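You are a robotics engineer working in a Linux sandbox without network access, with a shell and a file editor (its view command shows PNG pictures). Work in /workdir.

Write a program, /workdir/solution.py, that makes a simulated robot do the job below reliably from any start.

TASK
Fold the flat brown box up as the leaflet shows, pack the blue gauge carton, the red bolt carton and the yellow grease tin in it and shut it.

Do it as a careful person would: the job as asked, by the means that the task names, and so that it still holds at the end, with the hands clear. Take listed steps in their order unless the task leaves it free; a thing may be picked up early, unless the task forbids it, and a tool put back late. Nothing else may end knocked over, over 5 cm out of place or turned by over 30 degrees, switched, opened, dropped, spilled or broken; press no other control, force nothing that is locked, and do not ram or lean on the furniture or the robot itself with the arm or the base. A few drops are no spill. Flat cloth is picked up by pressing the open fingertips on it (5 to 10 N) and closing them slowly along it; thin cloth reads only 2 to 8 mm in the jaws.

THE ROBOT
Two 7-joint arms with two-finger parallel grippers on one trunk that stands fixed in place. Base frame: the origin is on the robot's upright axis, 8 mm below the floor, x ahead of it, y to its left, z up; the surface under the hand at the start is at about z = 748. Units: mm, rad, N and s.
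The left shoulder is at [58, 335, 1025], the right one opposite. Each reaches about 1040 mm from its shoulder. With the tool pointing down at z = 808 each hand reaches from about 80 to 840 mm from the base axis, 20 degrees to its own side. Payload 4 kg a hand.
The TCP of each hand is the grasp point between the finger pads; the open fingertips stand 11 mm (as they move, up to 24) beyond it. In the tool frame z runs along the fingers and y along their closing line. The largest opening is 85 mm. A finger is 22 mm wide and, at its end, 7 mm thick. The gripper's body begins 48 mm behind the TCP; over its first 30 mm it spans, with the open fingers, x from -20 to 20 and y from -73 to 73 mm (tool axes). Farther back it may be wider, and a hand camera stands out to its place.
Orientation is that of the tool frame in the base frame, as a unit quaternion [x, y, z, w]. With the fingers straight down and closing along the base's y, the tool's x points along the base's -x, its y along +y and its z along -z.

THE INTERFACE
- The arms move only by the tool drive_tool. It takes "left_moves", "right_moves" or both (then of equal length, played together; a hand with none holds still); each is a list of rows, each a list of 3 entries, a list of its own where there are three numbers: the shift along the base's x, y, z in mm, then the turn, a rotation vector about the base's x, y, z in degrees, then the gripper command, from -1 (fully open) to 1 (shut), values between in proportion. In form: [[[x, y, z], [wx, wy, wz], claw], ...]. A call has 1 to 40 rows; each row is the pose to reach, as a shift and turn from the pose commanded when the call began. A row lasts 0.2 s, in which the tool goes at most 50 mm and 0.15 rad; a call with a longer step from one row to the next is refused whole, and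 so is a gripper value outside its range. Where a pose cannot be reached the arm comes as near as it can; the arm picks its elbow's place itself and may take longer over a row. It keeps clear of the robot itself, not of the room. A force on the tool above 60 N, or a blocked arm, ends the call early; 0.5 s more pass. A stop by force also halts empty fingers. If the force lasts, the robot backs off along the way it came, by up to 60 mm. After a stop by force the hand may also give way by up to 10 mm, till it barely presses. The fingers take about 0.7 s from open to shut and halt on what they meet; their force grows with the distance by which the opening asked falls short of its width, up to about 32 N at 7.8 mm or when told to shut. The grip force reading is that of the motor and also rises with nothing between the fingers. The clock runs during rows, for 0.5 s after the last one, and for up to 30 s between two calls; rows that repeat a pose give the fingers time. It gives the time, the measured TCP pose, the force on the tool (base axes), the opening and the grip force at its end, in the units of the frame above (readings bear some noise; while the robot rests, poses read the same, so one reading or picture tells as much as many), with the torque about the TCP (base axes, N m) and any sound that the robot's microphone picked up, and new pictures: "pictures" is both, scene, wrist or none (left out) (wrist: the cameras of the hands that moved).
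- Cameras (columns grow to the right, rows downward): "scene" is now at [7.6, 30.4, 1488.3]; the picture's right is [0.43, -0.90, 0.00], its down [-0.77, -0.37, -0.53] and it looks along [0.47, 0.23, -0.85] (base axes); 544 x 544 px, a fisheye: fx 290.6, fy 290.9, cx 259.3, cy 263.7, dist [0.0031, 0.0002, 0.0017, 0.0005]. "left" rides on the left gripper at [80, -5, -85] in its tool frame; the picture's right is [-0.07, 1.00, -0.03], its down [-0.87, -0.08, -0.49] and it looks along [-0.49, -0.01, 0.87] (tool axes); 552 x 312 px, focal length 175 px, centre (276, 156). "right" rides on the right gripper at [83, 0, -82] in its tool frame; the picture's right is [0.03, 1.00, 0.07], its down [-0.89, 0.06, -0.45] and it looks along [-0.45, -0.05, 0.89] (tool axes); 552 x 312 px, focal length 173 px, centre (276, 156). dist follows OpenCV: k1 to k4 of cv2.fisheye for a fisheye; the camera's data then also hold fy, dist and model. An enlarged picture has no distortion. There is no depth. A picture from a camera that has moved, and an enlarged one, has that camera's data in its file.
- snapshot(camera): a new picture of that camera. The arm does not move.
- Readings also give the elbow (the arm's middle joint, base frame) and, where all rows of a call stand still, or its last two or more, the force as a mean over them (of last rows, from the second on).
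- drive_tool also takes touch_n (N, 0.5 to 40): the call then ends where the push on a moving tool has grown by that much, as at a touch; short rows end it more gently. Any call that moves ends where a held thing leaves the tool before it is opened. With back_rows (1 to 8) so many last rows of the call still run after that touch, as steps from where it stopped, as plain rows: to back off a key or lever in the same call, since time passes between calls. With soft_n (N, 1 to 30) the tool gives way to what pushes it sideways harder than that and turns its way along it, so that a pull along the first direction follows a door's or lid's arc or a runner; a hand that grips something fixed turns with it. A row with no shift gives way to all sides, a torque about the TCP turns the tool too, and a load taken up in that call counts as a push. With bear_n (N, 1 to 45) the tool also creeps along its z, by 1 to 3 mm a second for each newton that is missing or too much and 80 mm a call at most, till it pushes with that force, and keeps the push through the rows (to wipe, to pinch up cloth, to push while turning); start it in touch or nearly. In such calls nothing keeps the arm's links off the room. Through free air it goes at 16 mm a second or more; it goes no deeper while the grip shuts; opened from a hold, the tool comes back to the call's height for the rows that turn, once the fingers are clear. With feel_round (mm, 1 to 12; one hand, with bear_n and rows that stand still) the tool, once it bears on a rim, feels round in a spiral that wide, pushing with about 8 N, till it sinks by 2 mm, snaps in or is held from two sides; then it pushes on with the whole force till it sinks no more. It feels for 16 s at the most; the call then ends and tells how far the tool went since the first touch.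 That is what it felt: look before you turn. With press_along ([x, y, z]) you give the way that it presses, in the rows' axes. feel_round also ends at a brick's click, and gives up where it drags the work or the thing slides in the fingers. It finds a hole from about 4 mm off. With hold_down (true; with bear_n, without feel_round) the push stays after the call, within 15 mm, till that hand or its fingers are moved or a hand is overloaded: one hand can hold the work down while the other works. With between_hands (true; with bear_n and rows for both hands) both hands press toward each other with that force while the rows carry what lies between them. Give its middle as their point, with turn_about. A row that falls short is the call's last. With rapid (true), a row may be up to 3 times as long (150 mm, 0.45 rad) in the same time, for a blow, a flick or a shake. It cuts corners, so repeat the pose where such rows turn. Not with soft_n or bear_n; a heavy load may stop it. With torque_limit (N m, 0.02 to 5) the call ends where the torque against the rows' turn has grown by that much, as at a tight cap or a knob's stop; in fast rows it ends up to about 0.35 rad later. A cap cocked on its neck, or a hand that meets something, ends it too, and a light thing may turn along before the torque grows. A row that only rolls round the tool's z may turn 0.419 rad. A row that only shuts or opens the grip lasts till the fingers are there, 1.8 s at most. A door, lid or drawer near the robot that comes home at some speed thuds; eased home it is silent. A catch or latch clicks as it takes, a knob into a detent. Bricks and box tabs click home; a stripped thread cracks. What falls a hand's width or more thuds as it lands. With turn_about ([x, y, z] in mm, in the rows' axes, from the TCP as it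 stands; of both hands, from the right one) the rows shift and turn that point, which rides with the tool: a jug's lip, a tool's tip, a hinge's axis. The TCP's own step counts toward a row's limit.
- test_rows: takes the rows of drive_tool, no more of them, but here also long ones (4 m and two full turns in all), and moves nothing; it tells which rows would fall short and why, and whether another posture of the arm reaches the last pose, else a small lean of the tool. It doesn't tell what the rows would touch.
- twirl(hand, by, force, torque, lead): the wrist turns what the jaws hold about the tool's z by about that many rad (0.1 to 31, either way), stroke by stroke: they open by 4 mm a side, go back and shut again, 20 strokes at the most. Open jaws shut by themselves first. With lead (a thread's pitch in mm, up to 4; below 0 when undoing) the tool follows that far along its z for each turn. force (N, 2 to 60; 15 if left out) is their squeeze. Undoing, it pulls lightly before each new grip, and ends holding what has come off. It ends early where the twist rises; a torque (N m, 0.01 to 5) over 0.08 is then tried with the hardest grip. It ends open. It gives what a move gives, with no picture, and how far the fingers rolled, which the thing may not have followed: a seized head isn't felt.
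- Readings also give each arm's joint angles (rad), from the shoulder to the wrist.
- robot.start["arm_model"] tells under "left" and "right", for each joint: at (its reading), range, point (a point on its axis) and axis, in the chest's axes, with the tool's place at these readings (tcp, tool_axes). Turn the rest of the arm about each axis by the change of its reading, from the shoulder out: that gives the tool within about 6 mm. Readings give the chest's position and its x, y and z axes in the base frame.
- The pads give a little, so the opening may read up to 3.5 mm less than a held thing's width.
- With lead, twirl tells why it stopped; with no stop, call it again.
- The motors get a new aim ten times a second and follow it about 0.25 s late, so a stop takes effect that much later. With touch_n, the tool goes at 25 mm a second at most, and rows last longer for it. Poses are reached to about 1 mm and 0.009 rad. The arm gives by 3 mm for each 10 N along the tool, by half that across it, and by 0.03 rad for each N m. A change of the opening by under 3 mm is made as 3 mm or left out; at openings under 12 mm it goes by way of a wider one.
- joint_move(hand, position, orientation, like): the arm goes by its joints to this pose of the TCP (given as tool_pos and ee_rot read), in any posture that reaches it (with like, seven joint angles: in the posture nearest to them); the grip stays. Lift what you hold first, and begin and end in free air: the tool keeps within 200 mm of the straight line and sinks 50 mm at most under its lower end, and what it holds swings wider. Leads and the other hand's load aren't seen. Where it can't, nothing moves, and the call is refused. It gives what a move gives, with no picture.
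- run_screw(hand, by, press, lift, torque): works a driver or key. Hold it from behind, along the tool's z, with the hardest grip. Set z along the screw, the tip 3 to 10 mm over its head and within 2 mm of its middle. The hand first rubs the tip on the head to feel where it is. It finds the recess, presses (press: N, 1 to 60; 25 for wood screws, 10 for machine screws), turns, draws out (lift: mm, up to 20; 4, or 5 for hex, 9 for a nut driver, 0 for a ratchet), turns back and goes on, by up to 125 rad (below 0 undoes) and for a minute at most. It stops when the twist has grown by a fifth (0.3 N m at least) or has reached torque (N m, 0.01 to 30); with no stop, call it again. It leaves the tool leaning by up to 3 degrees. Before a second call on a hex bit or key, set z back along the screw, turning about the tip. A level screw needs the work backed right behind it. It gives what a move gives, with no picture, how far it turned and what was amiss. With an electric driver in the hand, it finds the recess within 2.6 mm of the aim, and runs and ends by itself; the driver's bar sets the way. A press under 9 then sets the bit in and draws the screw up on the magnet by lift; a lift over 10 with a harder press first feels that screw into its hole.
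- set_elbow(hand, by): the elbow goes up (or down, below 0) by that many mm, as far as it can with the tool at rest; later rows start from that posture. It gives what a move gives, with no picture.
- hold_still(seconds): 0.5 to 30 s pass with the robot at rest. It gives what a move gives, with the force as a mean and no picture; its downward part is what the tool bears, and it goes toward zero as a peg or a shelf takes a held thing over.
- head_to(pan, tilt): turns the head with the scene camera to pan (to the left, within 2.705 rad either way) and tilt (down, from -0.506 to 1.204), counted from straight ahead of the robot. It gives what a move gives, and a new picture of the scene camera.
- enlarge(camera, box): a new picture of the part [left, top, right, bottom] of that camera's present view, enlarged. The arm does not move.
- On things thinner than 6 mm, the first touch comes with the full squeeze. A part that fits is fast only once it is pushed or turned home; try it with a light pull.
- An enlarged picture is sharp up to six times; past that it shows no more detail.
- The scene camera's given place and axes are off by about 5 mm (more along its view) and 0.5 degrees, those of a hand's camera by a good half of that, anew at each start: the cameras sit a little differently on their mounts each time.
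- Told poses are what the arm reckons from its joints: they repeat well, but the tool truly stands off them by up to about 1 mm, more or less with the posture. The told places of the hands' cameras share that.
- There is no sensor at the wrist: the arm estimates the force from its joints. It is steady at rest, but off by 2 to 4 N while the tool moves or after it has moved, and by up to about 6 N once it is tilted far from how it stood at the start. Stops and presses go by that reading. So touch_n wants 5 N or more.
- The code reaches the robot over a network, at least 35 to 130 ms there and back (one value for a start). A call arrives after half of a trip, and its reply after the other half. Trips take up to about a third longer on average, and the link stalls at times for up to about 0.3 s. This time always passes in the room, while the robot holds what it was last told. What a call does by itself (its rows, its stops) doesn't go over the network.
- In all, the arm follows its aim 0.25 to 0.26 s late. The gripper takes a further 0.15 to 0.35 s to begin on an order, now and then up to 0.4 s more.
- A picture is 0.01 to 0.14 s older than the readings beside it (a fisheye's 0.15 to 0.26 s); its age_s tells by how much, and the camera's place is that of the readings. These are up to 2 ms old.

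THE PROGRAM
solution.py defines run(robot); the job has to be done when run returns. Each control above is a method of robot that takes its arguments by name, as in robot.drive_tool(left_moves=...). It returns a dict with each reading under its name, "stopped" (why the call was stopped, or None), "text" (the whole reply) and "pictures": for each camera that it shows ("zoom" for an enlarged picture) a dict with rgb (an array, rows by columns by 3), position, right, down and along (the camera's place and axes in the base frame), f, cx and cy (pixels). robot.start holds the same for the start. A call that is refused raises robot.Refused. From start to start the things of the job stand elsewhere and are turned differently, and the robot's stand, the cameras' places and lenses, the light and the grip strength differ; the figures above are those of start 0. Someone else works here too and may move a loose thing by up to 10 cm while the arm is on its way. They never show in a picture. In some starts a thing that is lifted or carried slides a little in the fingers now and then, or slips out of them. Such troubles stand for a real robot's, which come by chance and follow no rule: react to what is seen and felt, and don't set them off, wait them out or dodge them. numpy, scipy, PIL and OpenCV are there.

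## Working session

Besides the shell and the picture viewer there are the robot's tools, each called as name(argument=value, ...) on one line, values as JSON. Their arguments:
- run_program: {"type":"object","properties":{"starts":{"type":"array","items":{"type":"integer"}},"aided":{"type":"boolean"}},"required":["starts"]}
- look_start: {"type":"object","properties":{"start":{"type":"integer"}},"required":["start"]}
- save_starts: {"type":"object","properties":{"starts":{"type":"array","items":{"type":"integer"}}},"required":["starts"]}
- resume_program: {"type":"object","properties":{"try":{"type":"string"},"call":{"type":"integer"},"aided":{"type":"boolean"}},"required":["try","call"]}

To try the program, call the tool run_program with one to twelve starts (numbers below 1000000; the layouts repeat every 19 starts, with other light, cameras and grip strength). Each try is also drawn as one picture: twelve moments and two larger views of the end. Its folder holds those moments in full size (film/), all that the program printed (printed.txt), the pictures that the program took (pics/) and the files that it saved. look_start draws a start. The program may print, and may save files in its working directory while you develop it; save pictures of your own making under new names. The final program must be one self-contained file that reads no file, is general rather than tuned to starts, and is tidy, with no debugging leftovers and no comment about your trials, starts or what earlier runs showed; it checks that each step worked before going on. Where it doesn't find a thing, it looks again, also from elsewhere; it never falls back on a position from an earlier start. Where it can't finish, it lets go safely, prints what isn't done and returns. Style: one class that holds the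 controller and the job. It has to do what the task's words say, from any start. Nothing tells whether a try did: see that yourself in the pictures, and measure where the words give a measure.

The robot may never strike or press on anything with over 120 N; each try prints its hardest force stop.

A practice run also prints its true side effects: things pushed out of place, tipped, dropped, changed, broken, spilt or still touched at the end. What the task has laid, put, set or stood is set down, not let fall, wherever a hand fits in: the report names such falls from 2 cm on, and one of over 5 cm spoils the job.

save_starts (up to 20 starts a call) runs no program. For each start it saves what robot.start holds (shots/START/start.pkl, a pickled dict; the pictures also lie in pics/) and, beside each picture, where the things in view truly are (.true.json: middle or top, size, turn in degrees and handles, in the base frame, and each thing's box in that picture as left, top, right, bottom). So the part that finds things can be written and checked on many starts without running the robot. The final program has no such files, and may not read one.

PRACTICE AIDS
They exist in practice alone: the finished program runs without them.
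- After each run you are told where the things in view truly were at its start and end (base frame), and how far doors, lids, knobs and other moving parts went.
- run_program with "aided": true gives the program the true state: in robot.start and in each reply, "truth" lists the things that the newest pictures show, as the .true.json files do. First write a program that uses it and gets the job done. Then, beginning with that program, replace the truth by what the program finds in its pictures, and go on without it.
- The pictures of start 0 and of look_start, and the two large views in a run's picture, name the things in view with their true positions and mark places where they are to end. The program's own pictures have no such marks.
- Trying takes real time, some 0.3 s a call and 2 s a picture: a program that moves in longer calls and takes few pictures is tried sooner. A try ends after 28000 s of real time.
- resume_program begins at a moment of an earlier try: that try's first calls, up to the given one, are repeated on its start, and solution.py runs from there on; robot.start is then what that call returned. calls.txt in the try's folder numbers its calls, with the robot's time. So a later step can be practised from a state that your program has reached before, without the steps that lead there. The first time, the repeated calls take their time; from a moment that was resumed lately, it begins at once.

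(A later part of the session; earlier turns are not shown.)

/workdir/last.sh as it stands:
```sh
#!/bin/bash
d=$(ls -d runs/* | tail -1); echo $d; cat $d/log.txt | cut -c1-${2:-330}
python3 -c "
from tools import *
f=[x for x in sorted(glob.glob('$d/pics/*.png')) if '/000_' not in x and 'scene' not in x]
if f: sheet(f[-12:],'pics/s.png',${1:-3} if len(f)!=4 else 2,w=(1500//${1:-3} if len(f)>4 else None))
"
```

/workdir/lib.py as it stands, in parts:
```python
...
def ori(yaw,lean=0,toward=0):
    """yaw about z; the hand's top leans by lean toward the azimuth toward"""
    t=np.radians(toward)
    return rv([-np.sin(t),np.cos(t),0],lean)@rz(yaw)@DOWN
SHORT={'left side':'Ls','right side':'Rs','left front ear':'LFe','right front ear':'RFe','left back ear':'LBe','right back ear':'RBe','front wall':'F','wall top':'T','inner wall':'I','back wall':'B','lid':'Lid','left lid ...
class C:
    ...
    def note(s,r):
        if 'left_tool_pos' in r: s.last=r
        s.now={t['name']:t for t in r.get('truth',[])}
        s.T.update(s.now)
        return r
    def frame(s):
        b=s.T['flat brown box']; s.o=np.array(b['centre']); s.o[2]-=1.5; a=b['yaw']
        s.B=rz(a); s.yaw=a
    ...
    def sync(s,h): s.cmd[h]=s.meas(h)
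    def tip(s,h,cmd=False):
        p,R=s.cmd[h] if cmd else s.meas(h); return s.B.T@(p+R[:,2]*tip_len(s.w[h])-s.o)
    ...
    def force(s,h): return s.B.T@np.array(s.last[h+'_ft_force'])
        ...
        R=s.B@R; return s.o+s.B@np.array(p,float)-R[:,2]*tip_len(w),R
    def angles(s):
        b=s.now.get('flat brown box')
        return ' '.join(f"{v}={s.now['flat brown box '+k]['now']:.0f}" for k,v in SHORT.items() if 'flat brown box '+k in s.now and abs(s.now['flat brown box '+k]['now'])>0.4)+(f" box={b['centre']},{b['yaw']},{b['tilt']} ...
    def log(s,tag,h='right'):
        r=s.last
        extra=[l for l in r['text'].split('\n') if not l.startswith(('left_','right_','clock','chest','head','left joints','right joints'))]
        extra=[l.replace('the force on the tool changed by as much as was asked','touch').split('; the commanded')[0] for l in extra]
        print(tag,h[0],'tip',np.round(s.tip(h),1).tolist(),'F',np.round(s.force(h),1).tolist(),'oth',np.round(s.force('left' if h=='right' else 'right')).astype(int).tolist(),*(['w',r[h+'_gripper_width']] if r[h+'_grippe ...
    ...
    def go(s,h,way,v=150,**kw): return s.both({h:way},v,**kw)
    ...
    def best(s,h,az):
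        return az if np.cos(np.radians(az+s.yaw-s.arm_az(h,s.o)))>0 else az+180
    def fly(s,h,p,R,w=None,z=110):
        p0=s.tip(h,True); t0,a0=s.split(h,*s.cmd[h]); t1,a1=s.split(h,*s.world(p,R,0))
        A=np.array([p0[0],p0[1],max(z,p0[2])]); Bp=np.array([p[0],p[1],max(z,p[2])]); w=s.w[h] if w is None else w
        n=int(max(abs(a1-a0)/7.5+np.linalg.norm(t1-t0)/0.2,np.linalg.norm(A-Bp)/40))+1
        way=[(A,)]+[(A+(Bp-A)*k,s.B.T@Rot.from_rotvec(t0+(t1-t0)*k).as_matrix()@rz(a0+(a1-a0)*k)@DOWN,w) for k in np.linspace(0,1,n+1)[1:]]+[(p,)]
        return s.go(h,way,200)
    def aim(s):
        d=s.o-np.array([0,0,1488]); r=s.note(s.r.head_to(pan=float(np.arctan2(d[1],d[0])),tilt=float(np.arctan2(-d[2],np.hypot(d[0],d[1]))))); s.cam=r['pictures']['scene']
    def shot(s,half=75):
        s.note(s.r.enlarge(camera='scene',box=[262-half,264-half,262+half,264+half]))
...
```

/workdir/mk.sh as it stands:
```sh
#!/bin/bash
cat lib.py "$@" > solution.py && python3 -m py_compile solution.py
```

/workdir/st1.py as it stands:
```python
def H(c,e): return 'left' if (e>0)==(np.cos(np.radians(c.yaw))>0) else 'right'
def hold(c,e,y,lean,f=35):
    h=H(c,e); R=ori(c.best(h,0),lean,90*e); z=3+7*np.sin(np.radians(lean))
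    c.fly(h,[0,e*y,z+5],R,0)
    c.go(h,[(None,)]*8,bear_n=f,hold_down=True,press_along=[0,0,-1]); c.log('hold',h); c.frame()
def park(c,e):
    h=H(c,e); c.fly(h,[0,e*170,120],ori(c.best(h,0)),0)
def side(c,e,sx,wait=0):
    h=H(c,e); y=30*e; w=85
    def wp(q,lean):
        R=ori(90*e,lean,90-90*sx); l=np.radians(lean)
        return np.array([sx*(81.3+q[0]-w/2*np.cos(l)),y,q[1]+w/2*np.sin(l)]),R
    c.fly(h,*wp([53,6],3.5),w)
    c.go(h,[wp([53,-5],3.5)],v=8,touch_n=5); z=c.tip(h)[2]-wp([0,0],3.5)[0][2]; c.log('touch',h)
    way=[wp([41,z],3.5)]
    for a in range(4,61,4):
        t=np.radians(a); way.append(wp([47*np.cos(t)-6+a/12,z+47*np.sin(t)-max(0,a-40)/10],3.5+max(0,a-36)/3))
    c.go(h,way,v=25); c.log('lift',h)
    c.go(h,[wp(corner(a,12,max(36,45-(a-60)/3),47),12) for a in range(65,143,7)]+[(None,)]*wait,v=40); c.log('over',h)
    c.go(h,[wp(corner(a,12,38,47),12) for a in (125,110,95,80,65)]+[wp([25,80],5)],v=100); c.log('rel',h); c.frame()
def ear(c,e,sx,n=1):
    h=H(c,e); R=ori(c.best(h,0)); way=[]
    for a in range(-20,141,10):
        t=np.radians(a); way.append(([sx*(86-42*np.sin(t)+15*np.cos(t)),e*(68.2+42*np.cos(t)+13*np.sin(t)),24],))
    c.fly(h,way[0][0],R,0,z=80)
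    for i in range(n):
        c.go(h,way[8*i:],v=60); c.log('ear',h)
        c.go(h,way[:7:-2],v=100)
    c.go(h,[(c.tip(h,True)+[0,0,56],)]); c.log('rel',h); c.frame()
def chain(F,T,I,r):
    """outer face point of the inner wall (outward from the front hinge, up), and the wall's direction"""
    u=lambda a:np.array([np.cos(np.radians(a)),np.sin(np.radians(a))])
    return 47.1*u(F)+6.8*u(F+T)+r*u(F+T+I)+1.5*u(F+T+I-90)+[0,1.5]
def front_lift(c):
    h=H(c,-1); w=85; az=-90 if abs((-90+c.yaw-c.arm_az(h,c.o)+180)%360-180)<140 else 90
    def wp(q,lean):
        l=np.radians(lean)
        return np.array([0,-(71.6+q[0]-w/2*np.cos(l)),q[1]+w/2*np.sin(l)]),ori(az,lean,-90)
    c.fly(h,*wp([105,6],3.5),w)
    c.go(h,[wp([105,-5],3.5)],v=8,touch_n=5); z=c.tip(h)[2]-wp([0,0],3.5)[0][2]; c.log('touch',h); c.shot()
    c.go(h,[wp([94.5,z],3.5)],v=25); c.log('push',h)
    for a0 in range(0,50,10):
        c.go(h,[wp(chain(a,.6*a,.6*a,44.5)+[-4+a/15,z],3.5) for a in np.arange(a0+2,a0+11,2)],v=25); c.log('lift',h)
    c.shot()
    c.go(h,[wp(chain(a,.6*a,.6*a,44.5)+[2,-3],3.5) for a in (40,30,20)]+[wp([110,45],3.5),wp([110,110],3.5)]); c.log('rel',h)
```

View /workdir/pics/s.png

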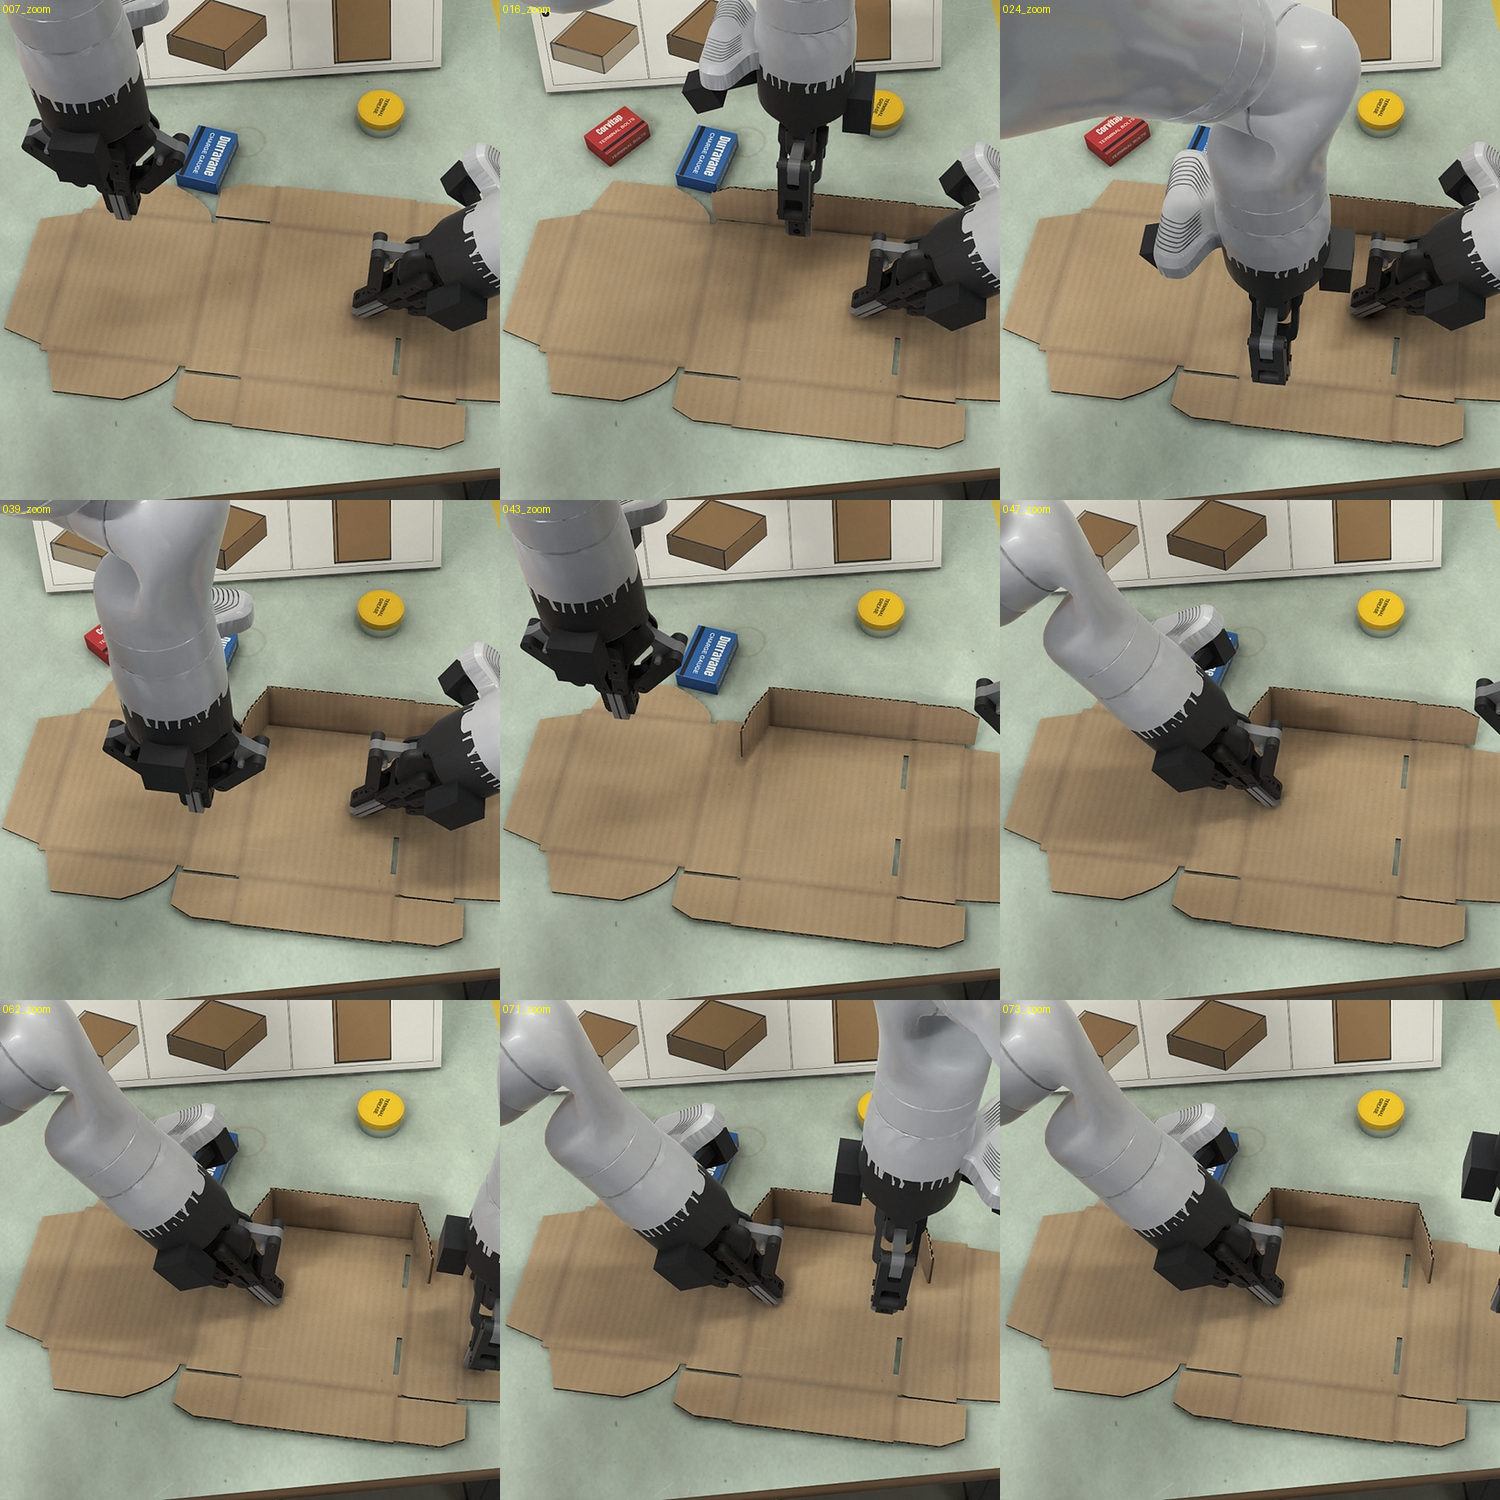

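```bash
cd /workdir && python3 - <<'EOF'
s=open('st1.py').read()
s=s.replace("h=H(c,e); c.fly(h,[0,e*170,120],ori(c.best(h,0)),0)","h=H(c,e); c.fly(h,[0,e*170,120],ori(c.best(h,0)),0); c.sync(h)")
s=s.replace('''    way=[wp([41,z],3.5)]
    for a in range(4,61,4):
        t=np.radians(a); way.append(wp([47*np.cos(t)-6+a/12,z+47*np.sin(t)-max(0,a-40)/10],3.5+max(0,a-36)/3))
    c.go(h,way,v=25); c.log('lift',h)
''','''    c.go(h,[wp([50,z-1],3.5),wp([40,z-1],3.5)],v=20); c.log('push',h)
    way=[]
    for a in range(4,65,4):
        t=np.radians(a); r=40+max(0,a-48)/4; way.append(wp([r*np.cos(t),z+r*np.sin(t)],3.5+max(0,a-48)/2))
    c.go(h,way[:6],v=25); c.log('lift',h)
    c.go(h,way[6:],v=25); c.log('lift',h)
''').replace("range(65,143,7)","range(72,143,7)")
s=s.replace("c.go(h,way[8*i:],v=60)","c.go(h,way[8*i:]+[(None,)]*wait,v=60)").replace("def ear(c,e,sx,n=1)","def ear(c,e,sx,n=1,wait=0)")
s=s.replace("c.go(h,[wp([94.5,z],3.5)],v=25)","c.go(h,[wp([102,z-1],3.5),wp([93.5,z-1],3.5)],v=25)").replace("[-4+a/15,z]","[-5+a/15,z]")
open('st1.py','w').write(s)
s=open('lib.py').read()
a=s.index("    def angles(s):"); b=s.index("    def log(")
s=s[:a]+'''    def angles(s):
        b=s.now.get('flat brown box'); old=s.__dict__.setdefault('old',{})
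        new={v:f"{s.now['flat brown box '+k]['now']:.0f}".replace('-0','0') for k,v in SHORT.items() if 'flat brown box '+k in s.now}
        if b: new['box']=f"{b['centre']},{b['yaw']},{b['tilt']}".replace('.0','')
        out=' '.join(f'{k}={v}' for k,v in new.items() if old.get(k,'0')!=v); old.update(new); return out
'''+s[b:]
open('lib.py','w').write(s)
EOF
cat > e5.py <<'EOF'
def run(robot):
    c=C(robot); c.frame(); c.aim()
    park(c,1); hold(c,-1,25,40)
    side(c,1,1,0); side(c,1,-1,100)
    ear(c,1,1,1,25); ear(c,1,-1,2)
    park(c,1); park(c,-1); c.shot(); c.frame(); hold(c,1,50,30)
    ear(c,-1,1,1,100); ear(c,-1,-1)
    front_lift(c); c.shot()
EOF
./mk.sh st1.py e5.py
```

```text
(no output)
```

run_program(starts=[5], aided=true)

```text
start 5: the program ran to its end; ended at 168 s after 58 calls; force stops 0; side effects: kit box is still touched; picture: runs/012_start5/film.png
truly, at the start (base frame, mm): flat brown box middle [443.0, 21.0, 737.0], turned -5.0 degrees; blue gauge carton middle [602.0, 150.0, 745.0], turned 166.0 degrees; flat brown box inside top [443.0, 22.0, 738.0], turned -5.0 degrees; red bolt carton middle [627.0, 244.0, 746.0], turned -40.0 degrees; yellow grease tin middle [667.0, -22.0, 746.0], turned 161.0 degrees; flat brown box lid flap middle [466.0, 290.0, 737.0], turned to 0.0 degrees (shut 90.0, open 0.0); flat brown box right lid wing middle [553.0, 200.0, 737.0], turned to 0.0 degrees (shut 90.0, open 0.0); flat brown box lid middle [459.0, 205.0, 737.0], turned to -0.0 degrees (shut 90.0, open 0.0); flat brown box wall top middle [433.0, -101.0, 737.0], turned to -0.0 degrees (shut 90.0, open 0.0); flat brown box front wall middle [435.0, -74.0, 737.0], turned to -0.0 degrees (shut 90.0, open 0.0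); flat brown box inner wall middle [431.0, -128.0, 737.0], turned to 0.0 degrees (shut 90.0, open 0.0); flat brown box right front ear middle [540.0, -85.0, 737.0], turned to -0.0 degrees (shut 90.0, open 0.0); flat brown box right back ear middle [556.0, 106.0, 737.0], turned to 0.0 degrees (shut 90.0, open 0.0); flat brown box left lid wing middle [364.0, 216.0, 737.0], turned to 0.0 degrees (shut 90.0, open 0.0); flat brown box back wall middle [451.0, 116.0, 737.0], turned to -0.0 degrees (shut 90.0, open 0.0); flat brown box left front ear middle [330.0, -68.0, 737.0], turned to -0.0 degrees (shut 90.0, open 0.0)
truly, at the end (base frame, mm): flat brown box middle [446.0, 19.0, 737.0], turned -6.0 degrees; blue gauge carton middle [604.0, 149.0, 745.0], turned 165.0 degrees; flat brown box inside top [446.0, 21.0, 738.0], turned -6.0 degrees; red bolt carton middle [627.0, 244.0, 746.0], turned -40.0 degrees; yellow grease tin middle [667.0, -22.0, 746.0], turned 161.0 degrees; flat brown box back wall middle [455.0, 114.0, 737.0], turned to 0.0 degrees (shut 90.0, open 0.0); flat brown box left back ear middle [392.0, 101.0, 765.0], turned to 73.5 degrees (shut 90.0, open 0.0); flat brown box right back ear middle [519.0, 86.0, 769.0], turned to 78.6 degrees (shut 90.0, open 0.0); flat brown box left side middle [360.0, 28.0, 760.0], turned to 77.6 degrees (shut 90.0, open 0.0); flat brown box right side middle [536.0, 11.0, 759.0], turned to 66.7 degrees (shut 90.0, open 0.0); flat brown box inner wall middle [431.0, -128.0, 737.0], turned to 0.0 degrees (shut 90.0, open 0.0); flat brown box wall top middle [434.0, -102.0, 737.0], turned to -0.0 degrees (shut 90.0, open 0.0); flat brown box lid middle [464.0, 204.0, 737.0], turned to -0.0 degrees (shut 90.0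, open 0.0); flat brown box left front ear middle [379.0, -52.0, 766.0], turned to 70.8 degrees (shut 90.0, open 0.0); flat brown box right front ear middle [503.0, -59.0, 770.0], turned to 80.7 degrees (shut 90.0, open 0.0); flat brown box front wall middle [437.0, -75.0, 737.0], turned to -0.0 degrees (shut 90.0, open 0.0)
truly, parts that move: flat brown box lid flap turns from 90 (shut) to 0 (open) degrees: 0 at the start, 0 to 0 on the way, 0 at the end; flat brown box right lid wing turns from 90 (shut) to 0 (open) degrees: 0 at the start, 0 to 0 on the way, 0 at the end; flat brown box lid turns from 90 (shut) to 0 (open) degrees: -0 at the start, -0 to -0 on the way, -0 at the end; flat brown box wall top turns from 90 (shut) to 0 (open) degrees: -0 at the start, -0 to -0 on the way, -0 at the end; flat brown box front wall turns from 90 (shut) to 0 (open) degrees: -0 at the start, -0 to -0 on the way, -0 at the end; flat brown box inner wall turns from 90 (shut) to 0 (open) degrees: 0 at the start, 0 to 0 on the way, 0 at the end; flat brown box right front ear turns from 90 (shut) to 0 (open) degrees: -0 at the start, -1.4 to 136 on the way, 80.7 at the end; flat brown box right back ear turns from 90 (shut) to 0 (open) degrees: 0 at the start, -1.4 to 135.6 on the way, 78.6 at the end
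```

```bash
cd /workdir && ./last.sh
```

```text
runs/012_start5
hold r tip [0.2,-25.0,5.0] F [-2.2,-8.9,36.0] oth [1,0,1] box=[444,21,737],-5,0 
touch l tip [91.8,29.7,1.9] F [0.1,-0.4,1.1] oth [-2,-8,36] w 85.3  stopped in row 7 (left hand): touch
push l tip [84.5,31.3,1.8] F [10.2,-1.7,0.3] oth [-2,-8,36] w 85.5 box=[443,22,737],-4,0 
lift l tip [81.0,31.8,18.0] F [8.1,0.7,-1.8] oth [-2,-8,36] w 85.5 Rs=20 
lift l tip [62.0,31.9,48.5] F [5.9,1.8,1.6] oth [-2,-7,36] w 85.3 Rs=58 
over l tip [14.1,30.4,35.7] F [2.5,1.3,5.1] oth [-2,-7,35] w 86.1 Rs=135 RFe=-1 RBe=-1 
rel l tip [63.3,30.7,83.7] F [-0.1,-1.5,0.6] oth [-2,-7,35] w 85.3 Rs=68 
touch l tip [-92.6,29.8,1.9] F [1.5,-0.4,1.7] oth [-2,-7,35] w 85.3  stopped in row 7 (left hand): touch
push l tip [-84.4,30.5,1.5] F [-10.2,-0.6,5.6] oth [-2,-6,35] w 85.5  
lift l tip [-80.2,32.0,16.0] F [-8.8,-1.0,-0.4] oth [0,-4,33] w 85.3 Ls=18 box=[445,23,737],-5,0 
lift l tip [-62.2,31.7,47.3] F [-5.9,0.5,3.7] oth [0,-5,35] w 85.3 Ls=57 
over l tip [-11.8,31.2,35.5] F [-2.2,0.3,8.7] oth [0,-4,35] w 86.1 Ls=136 LFe=-4 LBe=-4 
rel l tip [-63.3,30.8,84.1] F [0.4,-0.6,1.4] oth [0,-4,34] w 85.3 Ls=81 LFe=-1 LBe=-1 
ear l tip [47.9,45.0,24.5] F [-0.3,0.9,3.0] oth [0,-4,35] Rs=67 RBe=136 
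rel l tip [57.7,101.2,80.0] F [-0.3,-0.3,1.4] oth [0,-3,35] Rs=66 RBe=79 
ear l tip [-46.5,45.2,23.9] F [0.8,0.9,1.9] oth [0,-3,34] Ls=80 LBe=140 
ear l tip [-46.0,45.1,24.1] F [0.3,0.5,0.6] oth [0,-3,34] Ls=77 LBe=138 
rel l tip [-55.6,101.4,80.2] F [0.1,-1.5,0.7] oth [0,-3,34] Ls=76 LBe=74 box=[445,24,737],-5,0 
hold l tip [0.0,49.5,2.2] F [-2.7,3.9,34.5] oth [0,1,1] box=[444,21,737],-5,0 
ear r tip [47.0,-44.4,24.4] F [-0.4,-0.9,0.2] oth [-1,2,35] Rs=68 RFe=136 box=[445,20,737],-5,0 
rel r tip [57.3,-100.5,79.3] F [0.4,0.2,0.7] oth [-1,1,35] Rs=67 RFe=81 
ear r tip [-47.2,-45.0,23.5] F [0.0,1.0,1.5] oth [-1,1,34] Ls=80 LFe=139 
rel r tip [-56.7,-101.2,79.9] F [-0.7,0.6,0.5] oth [-1,1,35] Ls=78 LFe=71 
touch r tip [0.1,-134.3,3.3] F [0.1,0.4,1.0] oth [0,1,34] w 85.3 box=[446,20,737],-5,0 stopped in row 6 (right hand): touch
push r tip [0.4,-122.9,3.4] F [0.6,-1.8,2.4] oth [0,1,34] w 85.3  
lift r tip [0.3,-119.3,30.5] F [-0.4,1.0,-0.3] oth [0,0,34] w 85.3  
lift r tip [0.4,-108.0,53.9] F [-0.5,0.5,0.3] oth [0,1,34] w 85.3  
lift r tip [-0.0,-90.5,73.5] F [-0.1,0.6,-0.1] oth [0,0,34] w 85.3  
lift r tip [0.4,-68.7,85.4] F [0.1,1.1,0.4] oth [0,0,34] w 85.3  
lift r tip [0.4,-45.1,89.4] F [0.8,-0.1,1.1] oth [0,0,34] w 85.3 box=[446,19,737],-6,0 
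rel r tip [0.4,-139.9,112.5] F [0.7,0.8,0.8] oth [0,0,34] w 85.3  
```

```bash
cd /workdir
tail -13 runs/012_start5/calls.txt | tr '\n' ';'
cat > e6.py <<'EOF'
def run(robot):
    c=C(robot); c.shot(); c.frame()
    h=H(c,-1); w=85; az=-90
    for X in (0,44):
        def wp(q,lean):
            l=np.radians(lean)
            return np.array([X,-(71.6+q[0]-w/2*np.cos(l)),q[1]+w/2*np.sin(l)]),ori(az,lean,-90)
        c.fly(h,*wp([108,6],3.5),w,z=10)
        c.go(h,[wp([108,-5],3.5)],v=8,touch_n=5); z=c.tip(h)[2]-wp([0,0],3.5)[0][2]; c.log('touch',h)
        for y in (100,98,96,94,92,90,88):
            c.go(h,[wp([y,z],3.5)],v=25); c.log(f'push{y}',h)
            if c.force(h)[1]<-7: break
        c.note(robot.enlarge(camera=h,box=[138,60,414,216])); c.shot()
        c.go(h,[wp([108,z+1],3.5)],v=25)
EOF
./mk.sh st1.py e6.py
```

```text
46 146.6 s drive_tool;47 151.3 s drive_tool;48 153.1 s drive_tool;49 153.2 s enlarge;50 154.3 s drive_tool;51 156.8 s drive_tool;52 159.4 s drive_tool;53 161.9 s drive_tool;54 164.3 s drive_tool;55 165.8 s drive_tool;56 165.8 s enlarge;57 167.9 s drive_tool;58 168.0 s enlarge;
```

resume_program(try="012_start5", call=47, aided=true)

```text
start 5: the program ran to its end; ended at 172 s after 25 calls; force stops 0; side effects: kit box is still touched; picture: runs/013_start5/film.png
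truly, at the start (base frame, mm): flat brown box middle [443.0, 21.0, 737.0], turned -5.0 degrees; blue gauge carton middle [602.0, 150.0, 745.0], turned 166.0 degrees; flat brown box inside top [443.0, 22.0, 738.0], turned -5.0 degrees; red bolt carton middle [627.0, 244.0, 746.0], turned -40.0 degrees; yellow grease tin middle [667.0, -22.0, 746.0], turned 161.0 degrees; flat brown box lid flap middle [466.0, 290.0, 737.0], turned to 0.0 degrees (shut 90.0, open 0.0); flat brown box right lid wing middle [553.0, 200.0, 737.0], turned to 0.0 degrees (shut 90.0, open 0.0); flat brown box lid middle [459.0, 205.0, 737.0], turned to -0.0 degrees (shut 90.0, open 0.0); flat brown box wall top middle [433.0, -101.0, 737.0], turned to -0.0 degrees (shut 90.0, open 0.0); flat brown box front wall middle [435.0, -74.0, 737.0], turned to -0.0 degrees (shut 90.0, open 0.0); flat brown box inner wall middle [431.0, -128.0, 737.0], turned to 0.0 degrees (shut 90.0, open 0.0); flat brown box right front ear middle [540.0, -85.0, 737.0], turned to -0.0 degrees (shut 90.0, open 0.0); flat brown box right back ear middle [556.0, 106.0, 737.0], turned to 0.0 degrees (shut 90.0, open 0.0); flat brown box left lid wing middle [364.0, 216.0, 737.0], turned to 0.0 degrees (shut 90.0, open 0.0); flat brown box back wall middle [451.0, 116.0, 737.0], turned to -0.0 degrees (shut 90.0, open 0.0); flat brown box left front ear middle [330.0, -68.0, 737.0], turned to -0.0 degrees (shut 90.0, open 0.0)
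truly, at the end (base frame, mm): flat brown box middle [446.0, 19.0, 737.0], turned -6.0 degrees; blue gauge carton middle [604.0, 149.0, 745.0], turned 165.0 degrees; flat brown box inside top [446.0, 21.0, 738.0], turned -6.0 degrees; red bolt carton middle [627.0, 244.0, 746.0], turned -40.0 degrees; yellow grease tin middle [667.0, -22.0, 746.0], turned 161.0 degrees; flat brown box back wall middle [455.0, 114.0, 737.0], turned to 0.0 degrees (shut 90.0, open 0.0); flat brown box inner wall middle [431.0, -128.0, 737.0], turned to 0.1 degrees (shut 90.0, open 0.0); flat brown box wall top middle [434.0, -102.0, 737.0], turned to -0.1 degrees (shut 90.0, open 0.0); flat brown box left back ear middle [392.0, 101.0, 765.0], turned to 73.5 degrees (shut 90.0, open 0.0); flat brown box front wall middle [437.0, -75.0, 737.0], turned to 0.0 degrees (shut 90.0, open 0.0); flat brown box right front ear middle [503.0, -59.0, 770.0], turned to 80.7 degrees (shut 90.0, open 0.0); flat brown box right back ear middle [519.0, 86.0, 769.0], turned to 78.6 degrees (shut 90.0, open 0.0); flat brown box left side middle [360.0, 28.0, 760.0], turned to 77.5 degrees (shut 90.0, open 0.0); flat brown box right side middle [536.0, 11.0, 759.0], turned to 66.7 degrees (shut 90.0, open 0.0); flat brown box left front ear middle [379.0, -52.0, 766.0], turned to 70.8 degrees (shut 90.0, open 0.0); flat brown box lid middle [464.0, 204.0, 737.0], turned to -0.0 degrees (shut 90.0, open 0.0)
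truly, parts that move: flat brown box lid flap turns from 90 (shut) to 0 (open) degrees: 0 at the start, 0 to 0 on the way, 0 at the end; flat brown box right lid wing turns from 90 (shut) to 0 (open) degrees: 0 at the start, 0 to 0 on the way, 0 at the end; flat brown box lid turns from 90 (shut) to 0 (open) degrees: -0 at the start, -0 to -0 on the way, -0 at the end; flat brown box wall top turns from 90 (shut) to 0 (open) degrees: -0 at the start, -0.1 to -0 on the way, -0.1 at the end; flat brown box front wall turns from 90 (shut) to 0 (open) degrees: -0 at the start, -0 to -0 on the way, 0 at the end; flat brown box inner wall turns from 90 (shut) to 0 (open) degrees: 0 at the start, 0 to 0.1 on the way, 0.1 at the end; flat brown box right front ear turns from 90 (shut) to 0 (open) degrees: -0 at the start, -1.4 to 136 on the way, 80.7 at the end; flat brown box right back ear turns from 90 (shut) to 0 (open) degrees: 0 at the start, -1.4 to 135.6 on the way, 78.6 at the end
```

```bash
cd /workdir && ./last.sh
```

```text
runs/013_start5
touch r tip [-0.7,-137.9,3.2] F [-0.1,0.3,1.1] oth [0,1,34] w 85.3 Ls=78 Rs=67 LFe=71 RFe=81 LBe=74 RBe=79 box=[446,20,737],-5,0 stopped in row 6 (right hand): touch
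push100 r tip [0.7,-128.8,3.6] F [-1.1,0.3,0.0] oth [0,1,34] w 85.3  
push98 r tip [0.7,-127.1,3.2] F [-1.0,0.0,1.7] oth [0,1,34] w 85.3  
push96 r tip [0.1,-124.9,3.4] F [-1.3,-0.5,1.7] oth [0,1,34] w 85.3  
push94 r tip [0.5,-122.6,3.3] F [-0.5,0.2,0.2] oth [0,1,34] w 85.3  
push92 r tip [0.6,-120.5,3.6] F [-0.6,0.7,0.3] oth [0,0,34] w 85.3  
push90 r tip [1.0,-118.9,3.2] F [-0.7,-0.2,1.8] oth [0,0,34] w 85.3  
push88 r tip [0.4,-116.9,3.5] F [0.5,0.8,0.7] oth [0,1,34] w 85.3  
touch r tip [43.9,-137.2,2.8] F [-0.2,-0.3,1.2] oth [0,0,34] w 85.3  stopped in row 7 (right hand): touch
push100 r tip [45.1,-129.7,3.1] F [0.6,-1.8,3.0] oth [0,0,34] w 85.3 box=[446,20,737],-6,0 
push98 r tip [44.3,-127.0,3.3] F [-1.2,-1.3,2.7] oth [0,0,34] w 85.3  
push96 r tip [44.8,-124.8,3.5] F [-0.6,-0.6,2.5] oth [0,0,34] w 85.3  
push94 r tip [44.9,-123.3,3.2] F [-0.4,-1.1,3.1] oth [0,0,34] w 85.3  
push92 r tip [45.2,-121.3,3.3] F [0.0,-1.5,3.1] oth [0,0,34] w 85.3  
push90 r tip [45.0,-118.6,3.2] F [0.9,-0.9,2.6] oth [0,0,34] w 85.3  
push88 r tip [44.7,-116.5,3.2] F [-0.1,-0.7,3.1] oth [0,0,34] w 85.3 box=[446,19,737],-6,0 
```

View /workdir/pics/s.png

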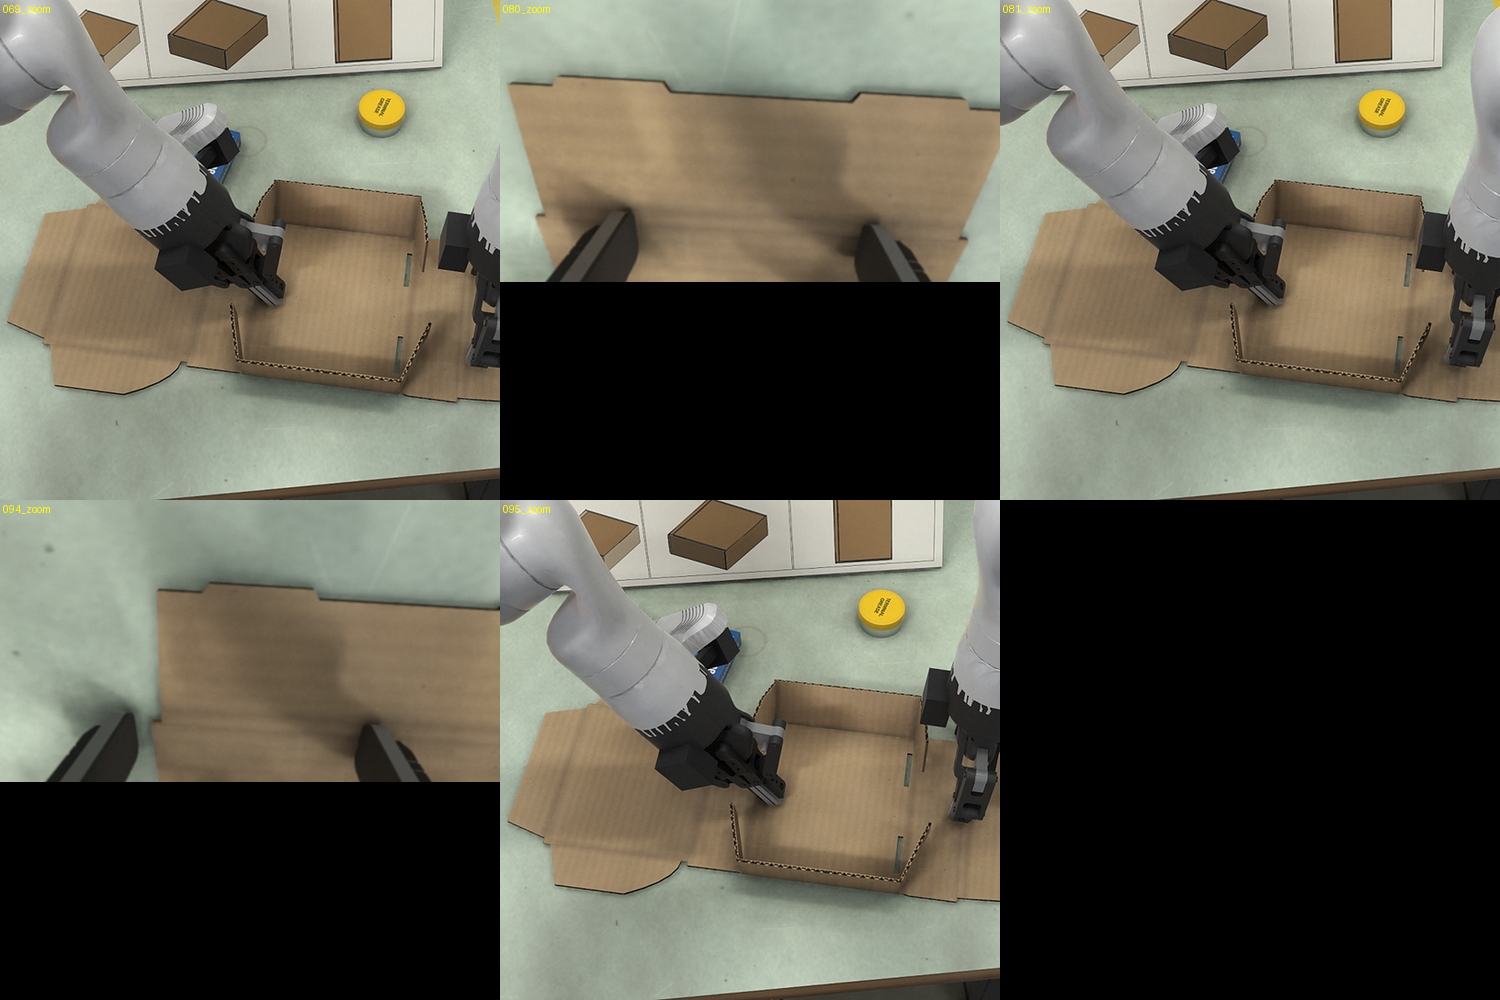

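```bash
cd /workdir && python3 - <<'EOF'
s=open('st1.py').read()
s=s[:s.index("def front_lift")]+'''def fw(c,q,lean,w,off):
    """pose whose tip-line point, off mm inward of the middle, is at q"""
    l=np.radians(lean)
    return np.array([0,-(71.6+q[0]+off*np.cos(l)),q[1]-off*np.sin(l)]),ori(c.best(H(c,-1),0),lean,-90),w
def front_lift(c):
    h=H(c,-1)
    def wp(q,lean,w=85): return fw(c,q,lean,w,-w/2)
    c.fly(h,*wp([105,6],3.5))
    c.go(h,[wp([105,-5],3.5)],v=8,touch_n=5); z=c.tip(h)[2]-wp([0,0],3.5)[0][2]; c.log('touch',h)
    c.go(h,[wp([102,z-1],3.5),wp([92.5,z-1],3.5)],v=25); c.log('push',h)
    for a0 in range(0,40,10):
        c.go(h,[wp(chain(a,.6*a,.6*a,44.5)+[-5+a/15,z],3.5,85-a) for a in np.arange(a0+2,a0+11,2)],v=25); c.log('lift',h)
    c.shot()
    c.go(h,[wp(chain(46,33,33,40),8,45),wp(chain(52,46,46,38),12,45)]+[(None,)]*5,v=30); c.log('curl',h); c.shot()
    c.go(h,[wp(chain(46,33,33,44),8,45),wp([80,75],8,45),wp([90,110],8,45)]); c.log('rel',h)
def front_roll(c):
    h=H(c,-1)
    c.fly(h,*fw(c,[100,45],40,0,7))
    c.go(h,[fw(c,chain(25,19,19,22),40,0,7)],v=60); c.log('b0',h)
    c.go(h,[fw(c,chain(45,22,22,18),40,0,7),fw(c,chain(60,25,25,15),40,0,7)],v=40); c.log('b1',h)
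    c.go(h,[fw(c,chain(75,23,23,13),40,0,7),fw(c,chain(90,22,22,12),40,0,7)]+[(None,)]*10,v=40); c.log('b2',h); c.shot()
    c.go(h,[fw(c,chain(90,22,22,12),40,w,w/2+7) for w in range(5,31,5)],v=20); c.log('open',h)
    for z,l,w in ((36,35,30),(32,25,30),(28,15,30),(15,0,28),(15,0,20),(15,0,14),(15,0,9),(15,0,5)):
        c.go(h,[fw(c,[min(1.5,w/2-3.4),z],l,w,-w/2)],v=20); c.log(f'roll{l},{w}',h)
        if (l,w) in((35,30),(15,30),(0,20)): c.shot()
    c.go(h,[(None,None,25)]); c.go(h,[(c.tip(h,True)+[0,0,70],),([0,-150,110],)]); c.log('rel',h); c.shot()
'''
open('st1.py','w').write(s)
EOF
cat > e6.py <<'EOF'
def run(robot):
    c=C(robot); c.shot(); c.frame()
    front_lift(c); front_roll(c)
EOF
./mk.sh st1.py e6.py
```

```text
(no output)
```

resume_program(try="012_start5", call=47, aided=true)

```text
start 5: the program ran to its end; ended at 197 s after 32 calls; force stops 0; side effects: kit box is still touched; picture: runs/014_start5/film.png
truly, at the start (base frame, mm): flat brown box middle [443.0, 21.0, 737.0], turned -5.0 degrees; blue gauge carton middle [602.0, 150.0, 745.0], turned 166.0 degrees; flat brown box inside top [443.0, 22.0, 738.0], turned -5.0 degrees; red bolt carton middle [627.0, 244.0, 746.0], turned -40.0 degrees; yellow grease tin middle [667.0, -22.0, 746.0], turned 161.0 degrees; flat brown box lid flap middle [466.0, 290.0, 737.0], turned to 0.0 degrees (shut 90.0, open 0.0); flat brown box right lid wing middle [553.0, 200.0, 737.0], turned to 0.0 degrees (shut 90.0, open 0.0); flat brown box lid middle [459.0, 205.0, 737.0], turned to -0.0 degrees (shut 90.0, open 0.0); flat brown box wall top middle [433.0, -101.0, 737.0], turned to -0.0 degrees (shut 90.0, open 0.0); flat brown box front wall middle [435.0, -74.0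, 737.0], turned to -0.0 degrees (shut 90.0, open 0.0); flat brown box inner wall middle [431.0, -128.0, 737.0], turned to 0.0 degrees (shut 90.0, open 0.0); flat brown box right front ear middle [540.0, -85.0, 737.0], turned to -0.0 degrees (shut 90.0, open 0.0); flat brown box right back ear middle [556.0, 106.0, 737.0], turned to 0.0 degrees (shut 90.0, open 0.0); flat brown box left lid wing middle [364.0, 216.0, 737.0], turned to 0.0 degrees (shut 90.0, open 0.0); flat brown box back wall middle [451.0, 116.0, 737.0], turned to -0.0 degrees (shut 90.0, open 0.0); flat brown box left front ear middle [330.0, -68.0, 737.0], turned to -0.0 degrees (shut 90.0, open 0.0)
truly, at the end (base frame, mm): flat brown box middle [446.0, 20.0, 737.0], turned -6.0 degrees; blue gauge carton middle [604.0, 148.0, 745.0], turned 165.0 degrees; flat brown box inside top [446.0, 21.0, 738.0], turned -6.0 degrees; yellow grease tin middle [667.0, -22.0, 746.0], turned 161.0 degrees; flat brown box back wall middle [455.0, 114.0, 737.0], turned to 0.0 degrees (shut 90.0, open 0.0); flat brown box left back ear middle [392.0, 101.0, 765.0], turned to 73.5 degrees (shut 90.0, open 0.0); flat brown box right back ear middle [520.0, 86.0, 769.0], turned to 78.6 degrees (shut 90.0, open 0.0); flat brown box left side middle [360.0, 28.0, 760.0], turned to 77.5 degrees (shut 90.0, open 0.0); flat brown box right side middle [537.0, 11.0, 759.0], turned to 66.7 degrees (shut 90.0, open 0.0); flat brown box lid middle [464.0, 204.0, 737.0], turned to -0.0 degrees (shut 90.0, open 0.0); flat brown box inner wall middle [432.0, -128.0, 739.0], turned to -0.8 degrees (shut 90.0, open 0.0); flat brown box wall top middle [434.0, -102.0, 739.0], turned to -1.2 degrees (shut 90.0, open 0.0); flat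 brown box left front ear middle [379.0, -52.0, 766.0], turned to 70.8 degrees (shut 90.0, open 0.0); flat brown box right front ear middle [503.0, -59.0, 770.0], turned to 80.7 degrees (shut 90.0, open 0.0); flat brown box front wall middle [437.0, -75.0, 738.0], turned to 2.5 degrees (shut 90.0, open 0.0); flat brown box left lid wing middle [370.0, 216.0, 737.0], turned to 0.0 degrees (shut 90.0, open 0.0)
truly, parts that move: flat brown box lid flap turns from 90 (shut) to 0 (open) degrees: 0 at the start, 0 to 0 on the way, 0 at the end; flat brown box right lid wing turns from 90 (shut) to 0 (open) degrees: 0 at the start, 0 to 0 on the way, 0 at the end; flat brown box lid turns from 90 (shut) to 0 (open) degrees: -0 at the start, -0 to -0 on the way, -0 at the end; flat brown box wall top turns from 90 (shut) to 0 (open) degrees: -0 at the start, -1.2 to 12.3 on the way, -1.2 at the end; flat brown box front wall turns from 90 (shut) to 0 (open) degrees: -0 at the start, -0 to 19.7 on the way, 2.5 at the end; flat brown box inner wall turns from 90 (shut) to 0 (open) degrees: 0 at the start, -0.8 to 11.1 on the way, -0.8 at the end; flat brown box right front ear turns from 90 (shut) to 0 (open) degrees: -0 at the start, -0 to 80.7 on the way, 80.7 at the end; flat brown box right back ear turns from 90 (shut) to 0 (open) degrees: 0 at the start, 0 to 78.6 on the way, 78.6 at the end
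```

```bash
cd /workdir && ./last.sh
```

```text
runs/014_start5
touch r tip [-0.4,-134.4,2.5] F [-0.3,0.7,0.1] oth [0,0,34] w 85.3 Ls=78 Rs=67 LFe=71 RFe=81 LBe=74 RBe=79 box=[446,20,737],-5,0 stopped in row 7 (right hand): touch
push r tip [0.2,-128.1,1.8] F [-0.8,-9.1,5.2] oth [0,1,34] w 85.5  
lift r tip [0.5,-128.7,27.8] F [-1.0,-6.2,0.1] oth [0,1,34] w 74.5 F=8 T=8 I=7 
lift r tip [0.3,-120.7,51.5] F [1.4,-3.4,-0.6] oth [0,1,35] w 66.7 F=20 T=12 I=11 
lift r tip [-0.1,-106.1,70.7] F [-0.3,0.3,0.4] oth [0,1,34] w 56.8 F=2 T=-1 I=-1 
lift r tip [-1.0,-89.8,82.7] F [-0.4,-0.4,0.1] oth [0,1,34] w 46.7  
curl r tip [-0.4,-48.3,73.5] F [-0.1,-0.5,1.0] oth [0,1,34] w 46.7 box=[446,20,737],-6,0 
rel r tip [-0.8,-140.3,112.6] F [-0.2,1.6,0.5] oth [0,1,34] w 46.7  
b0 r tip [-1.2,-136.0,39.6] F [0.5,-0.8,0.3] oth [0,0,34]  
b1 r tip [-0.3,-97.9,58.0] F [0.9,-0.9,0.7] oth [0,0,34]  
b2 r tip [-0.6,-67.6,59.3] F [0.7,-0.8,0.4] oth [0,0,34]  
open r tip [-1.0,-78.6,49.2] F [1.1,-0.3,0.9] oth [0,0,34] w 29.9  
roll35,30 r tip [-0.4,-60.5,44.4] F [1.1,-0.1,0.9] oth [0,1,34] w 29.9  
roll25,30 r tip [-0.6,-60.0,37.7] F [0.7,0.8,-0.5] oth [0,0,34] w 29.9  
roll15,30 r tip [-0.6,-59.4,31.2] F [1.2,0.4,-0.1] oth [0,0,33] w 29.9  
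roll0,28 r tip [-0.0,-60.2,14.2] F [-0.5,0.9,1.0] oth [0,0,34] w 26.7  
roll0,20 r tip [-0.5,-63.0,14.2] F [-0.8,1.3,0.9] oth [0,0,34] w 20.0  
roll0,14 r tip [-0.4,-66.7,14.6] F [-0.1,0.6,0.6] oth [0,0,34] w 13.9  
roll0,9 r tip [-0.7,-68.6,14.4] F [-0.0,0.5,1.1] oth [0,0,34] w 8.1  
roll0,5 r tip [-0.4,-68.7,13.9] F [-0.5,0.4,1.2] oth [0,0,34] w 6.1  
rel r tip [-1.0,-150.4,109.4] F [-0.8,0.8,-1.4] oth [1,0,34] w 24.9  
```

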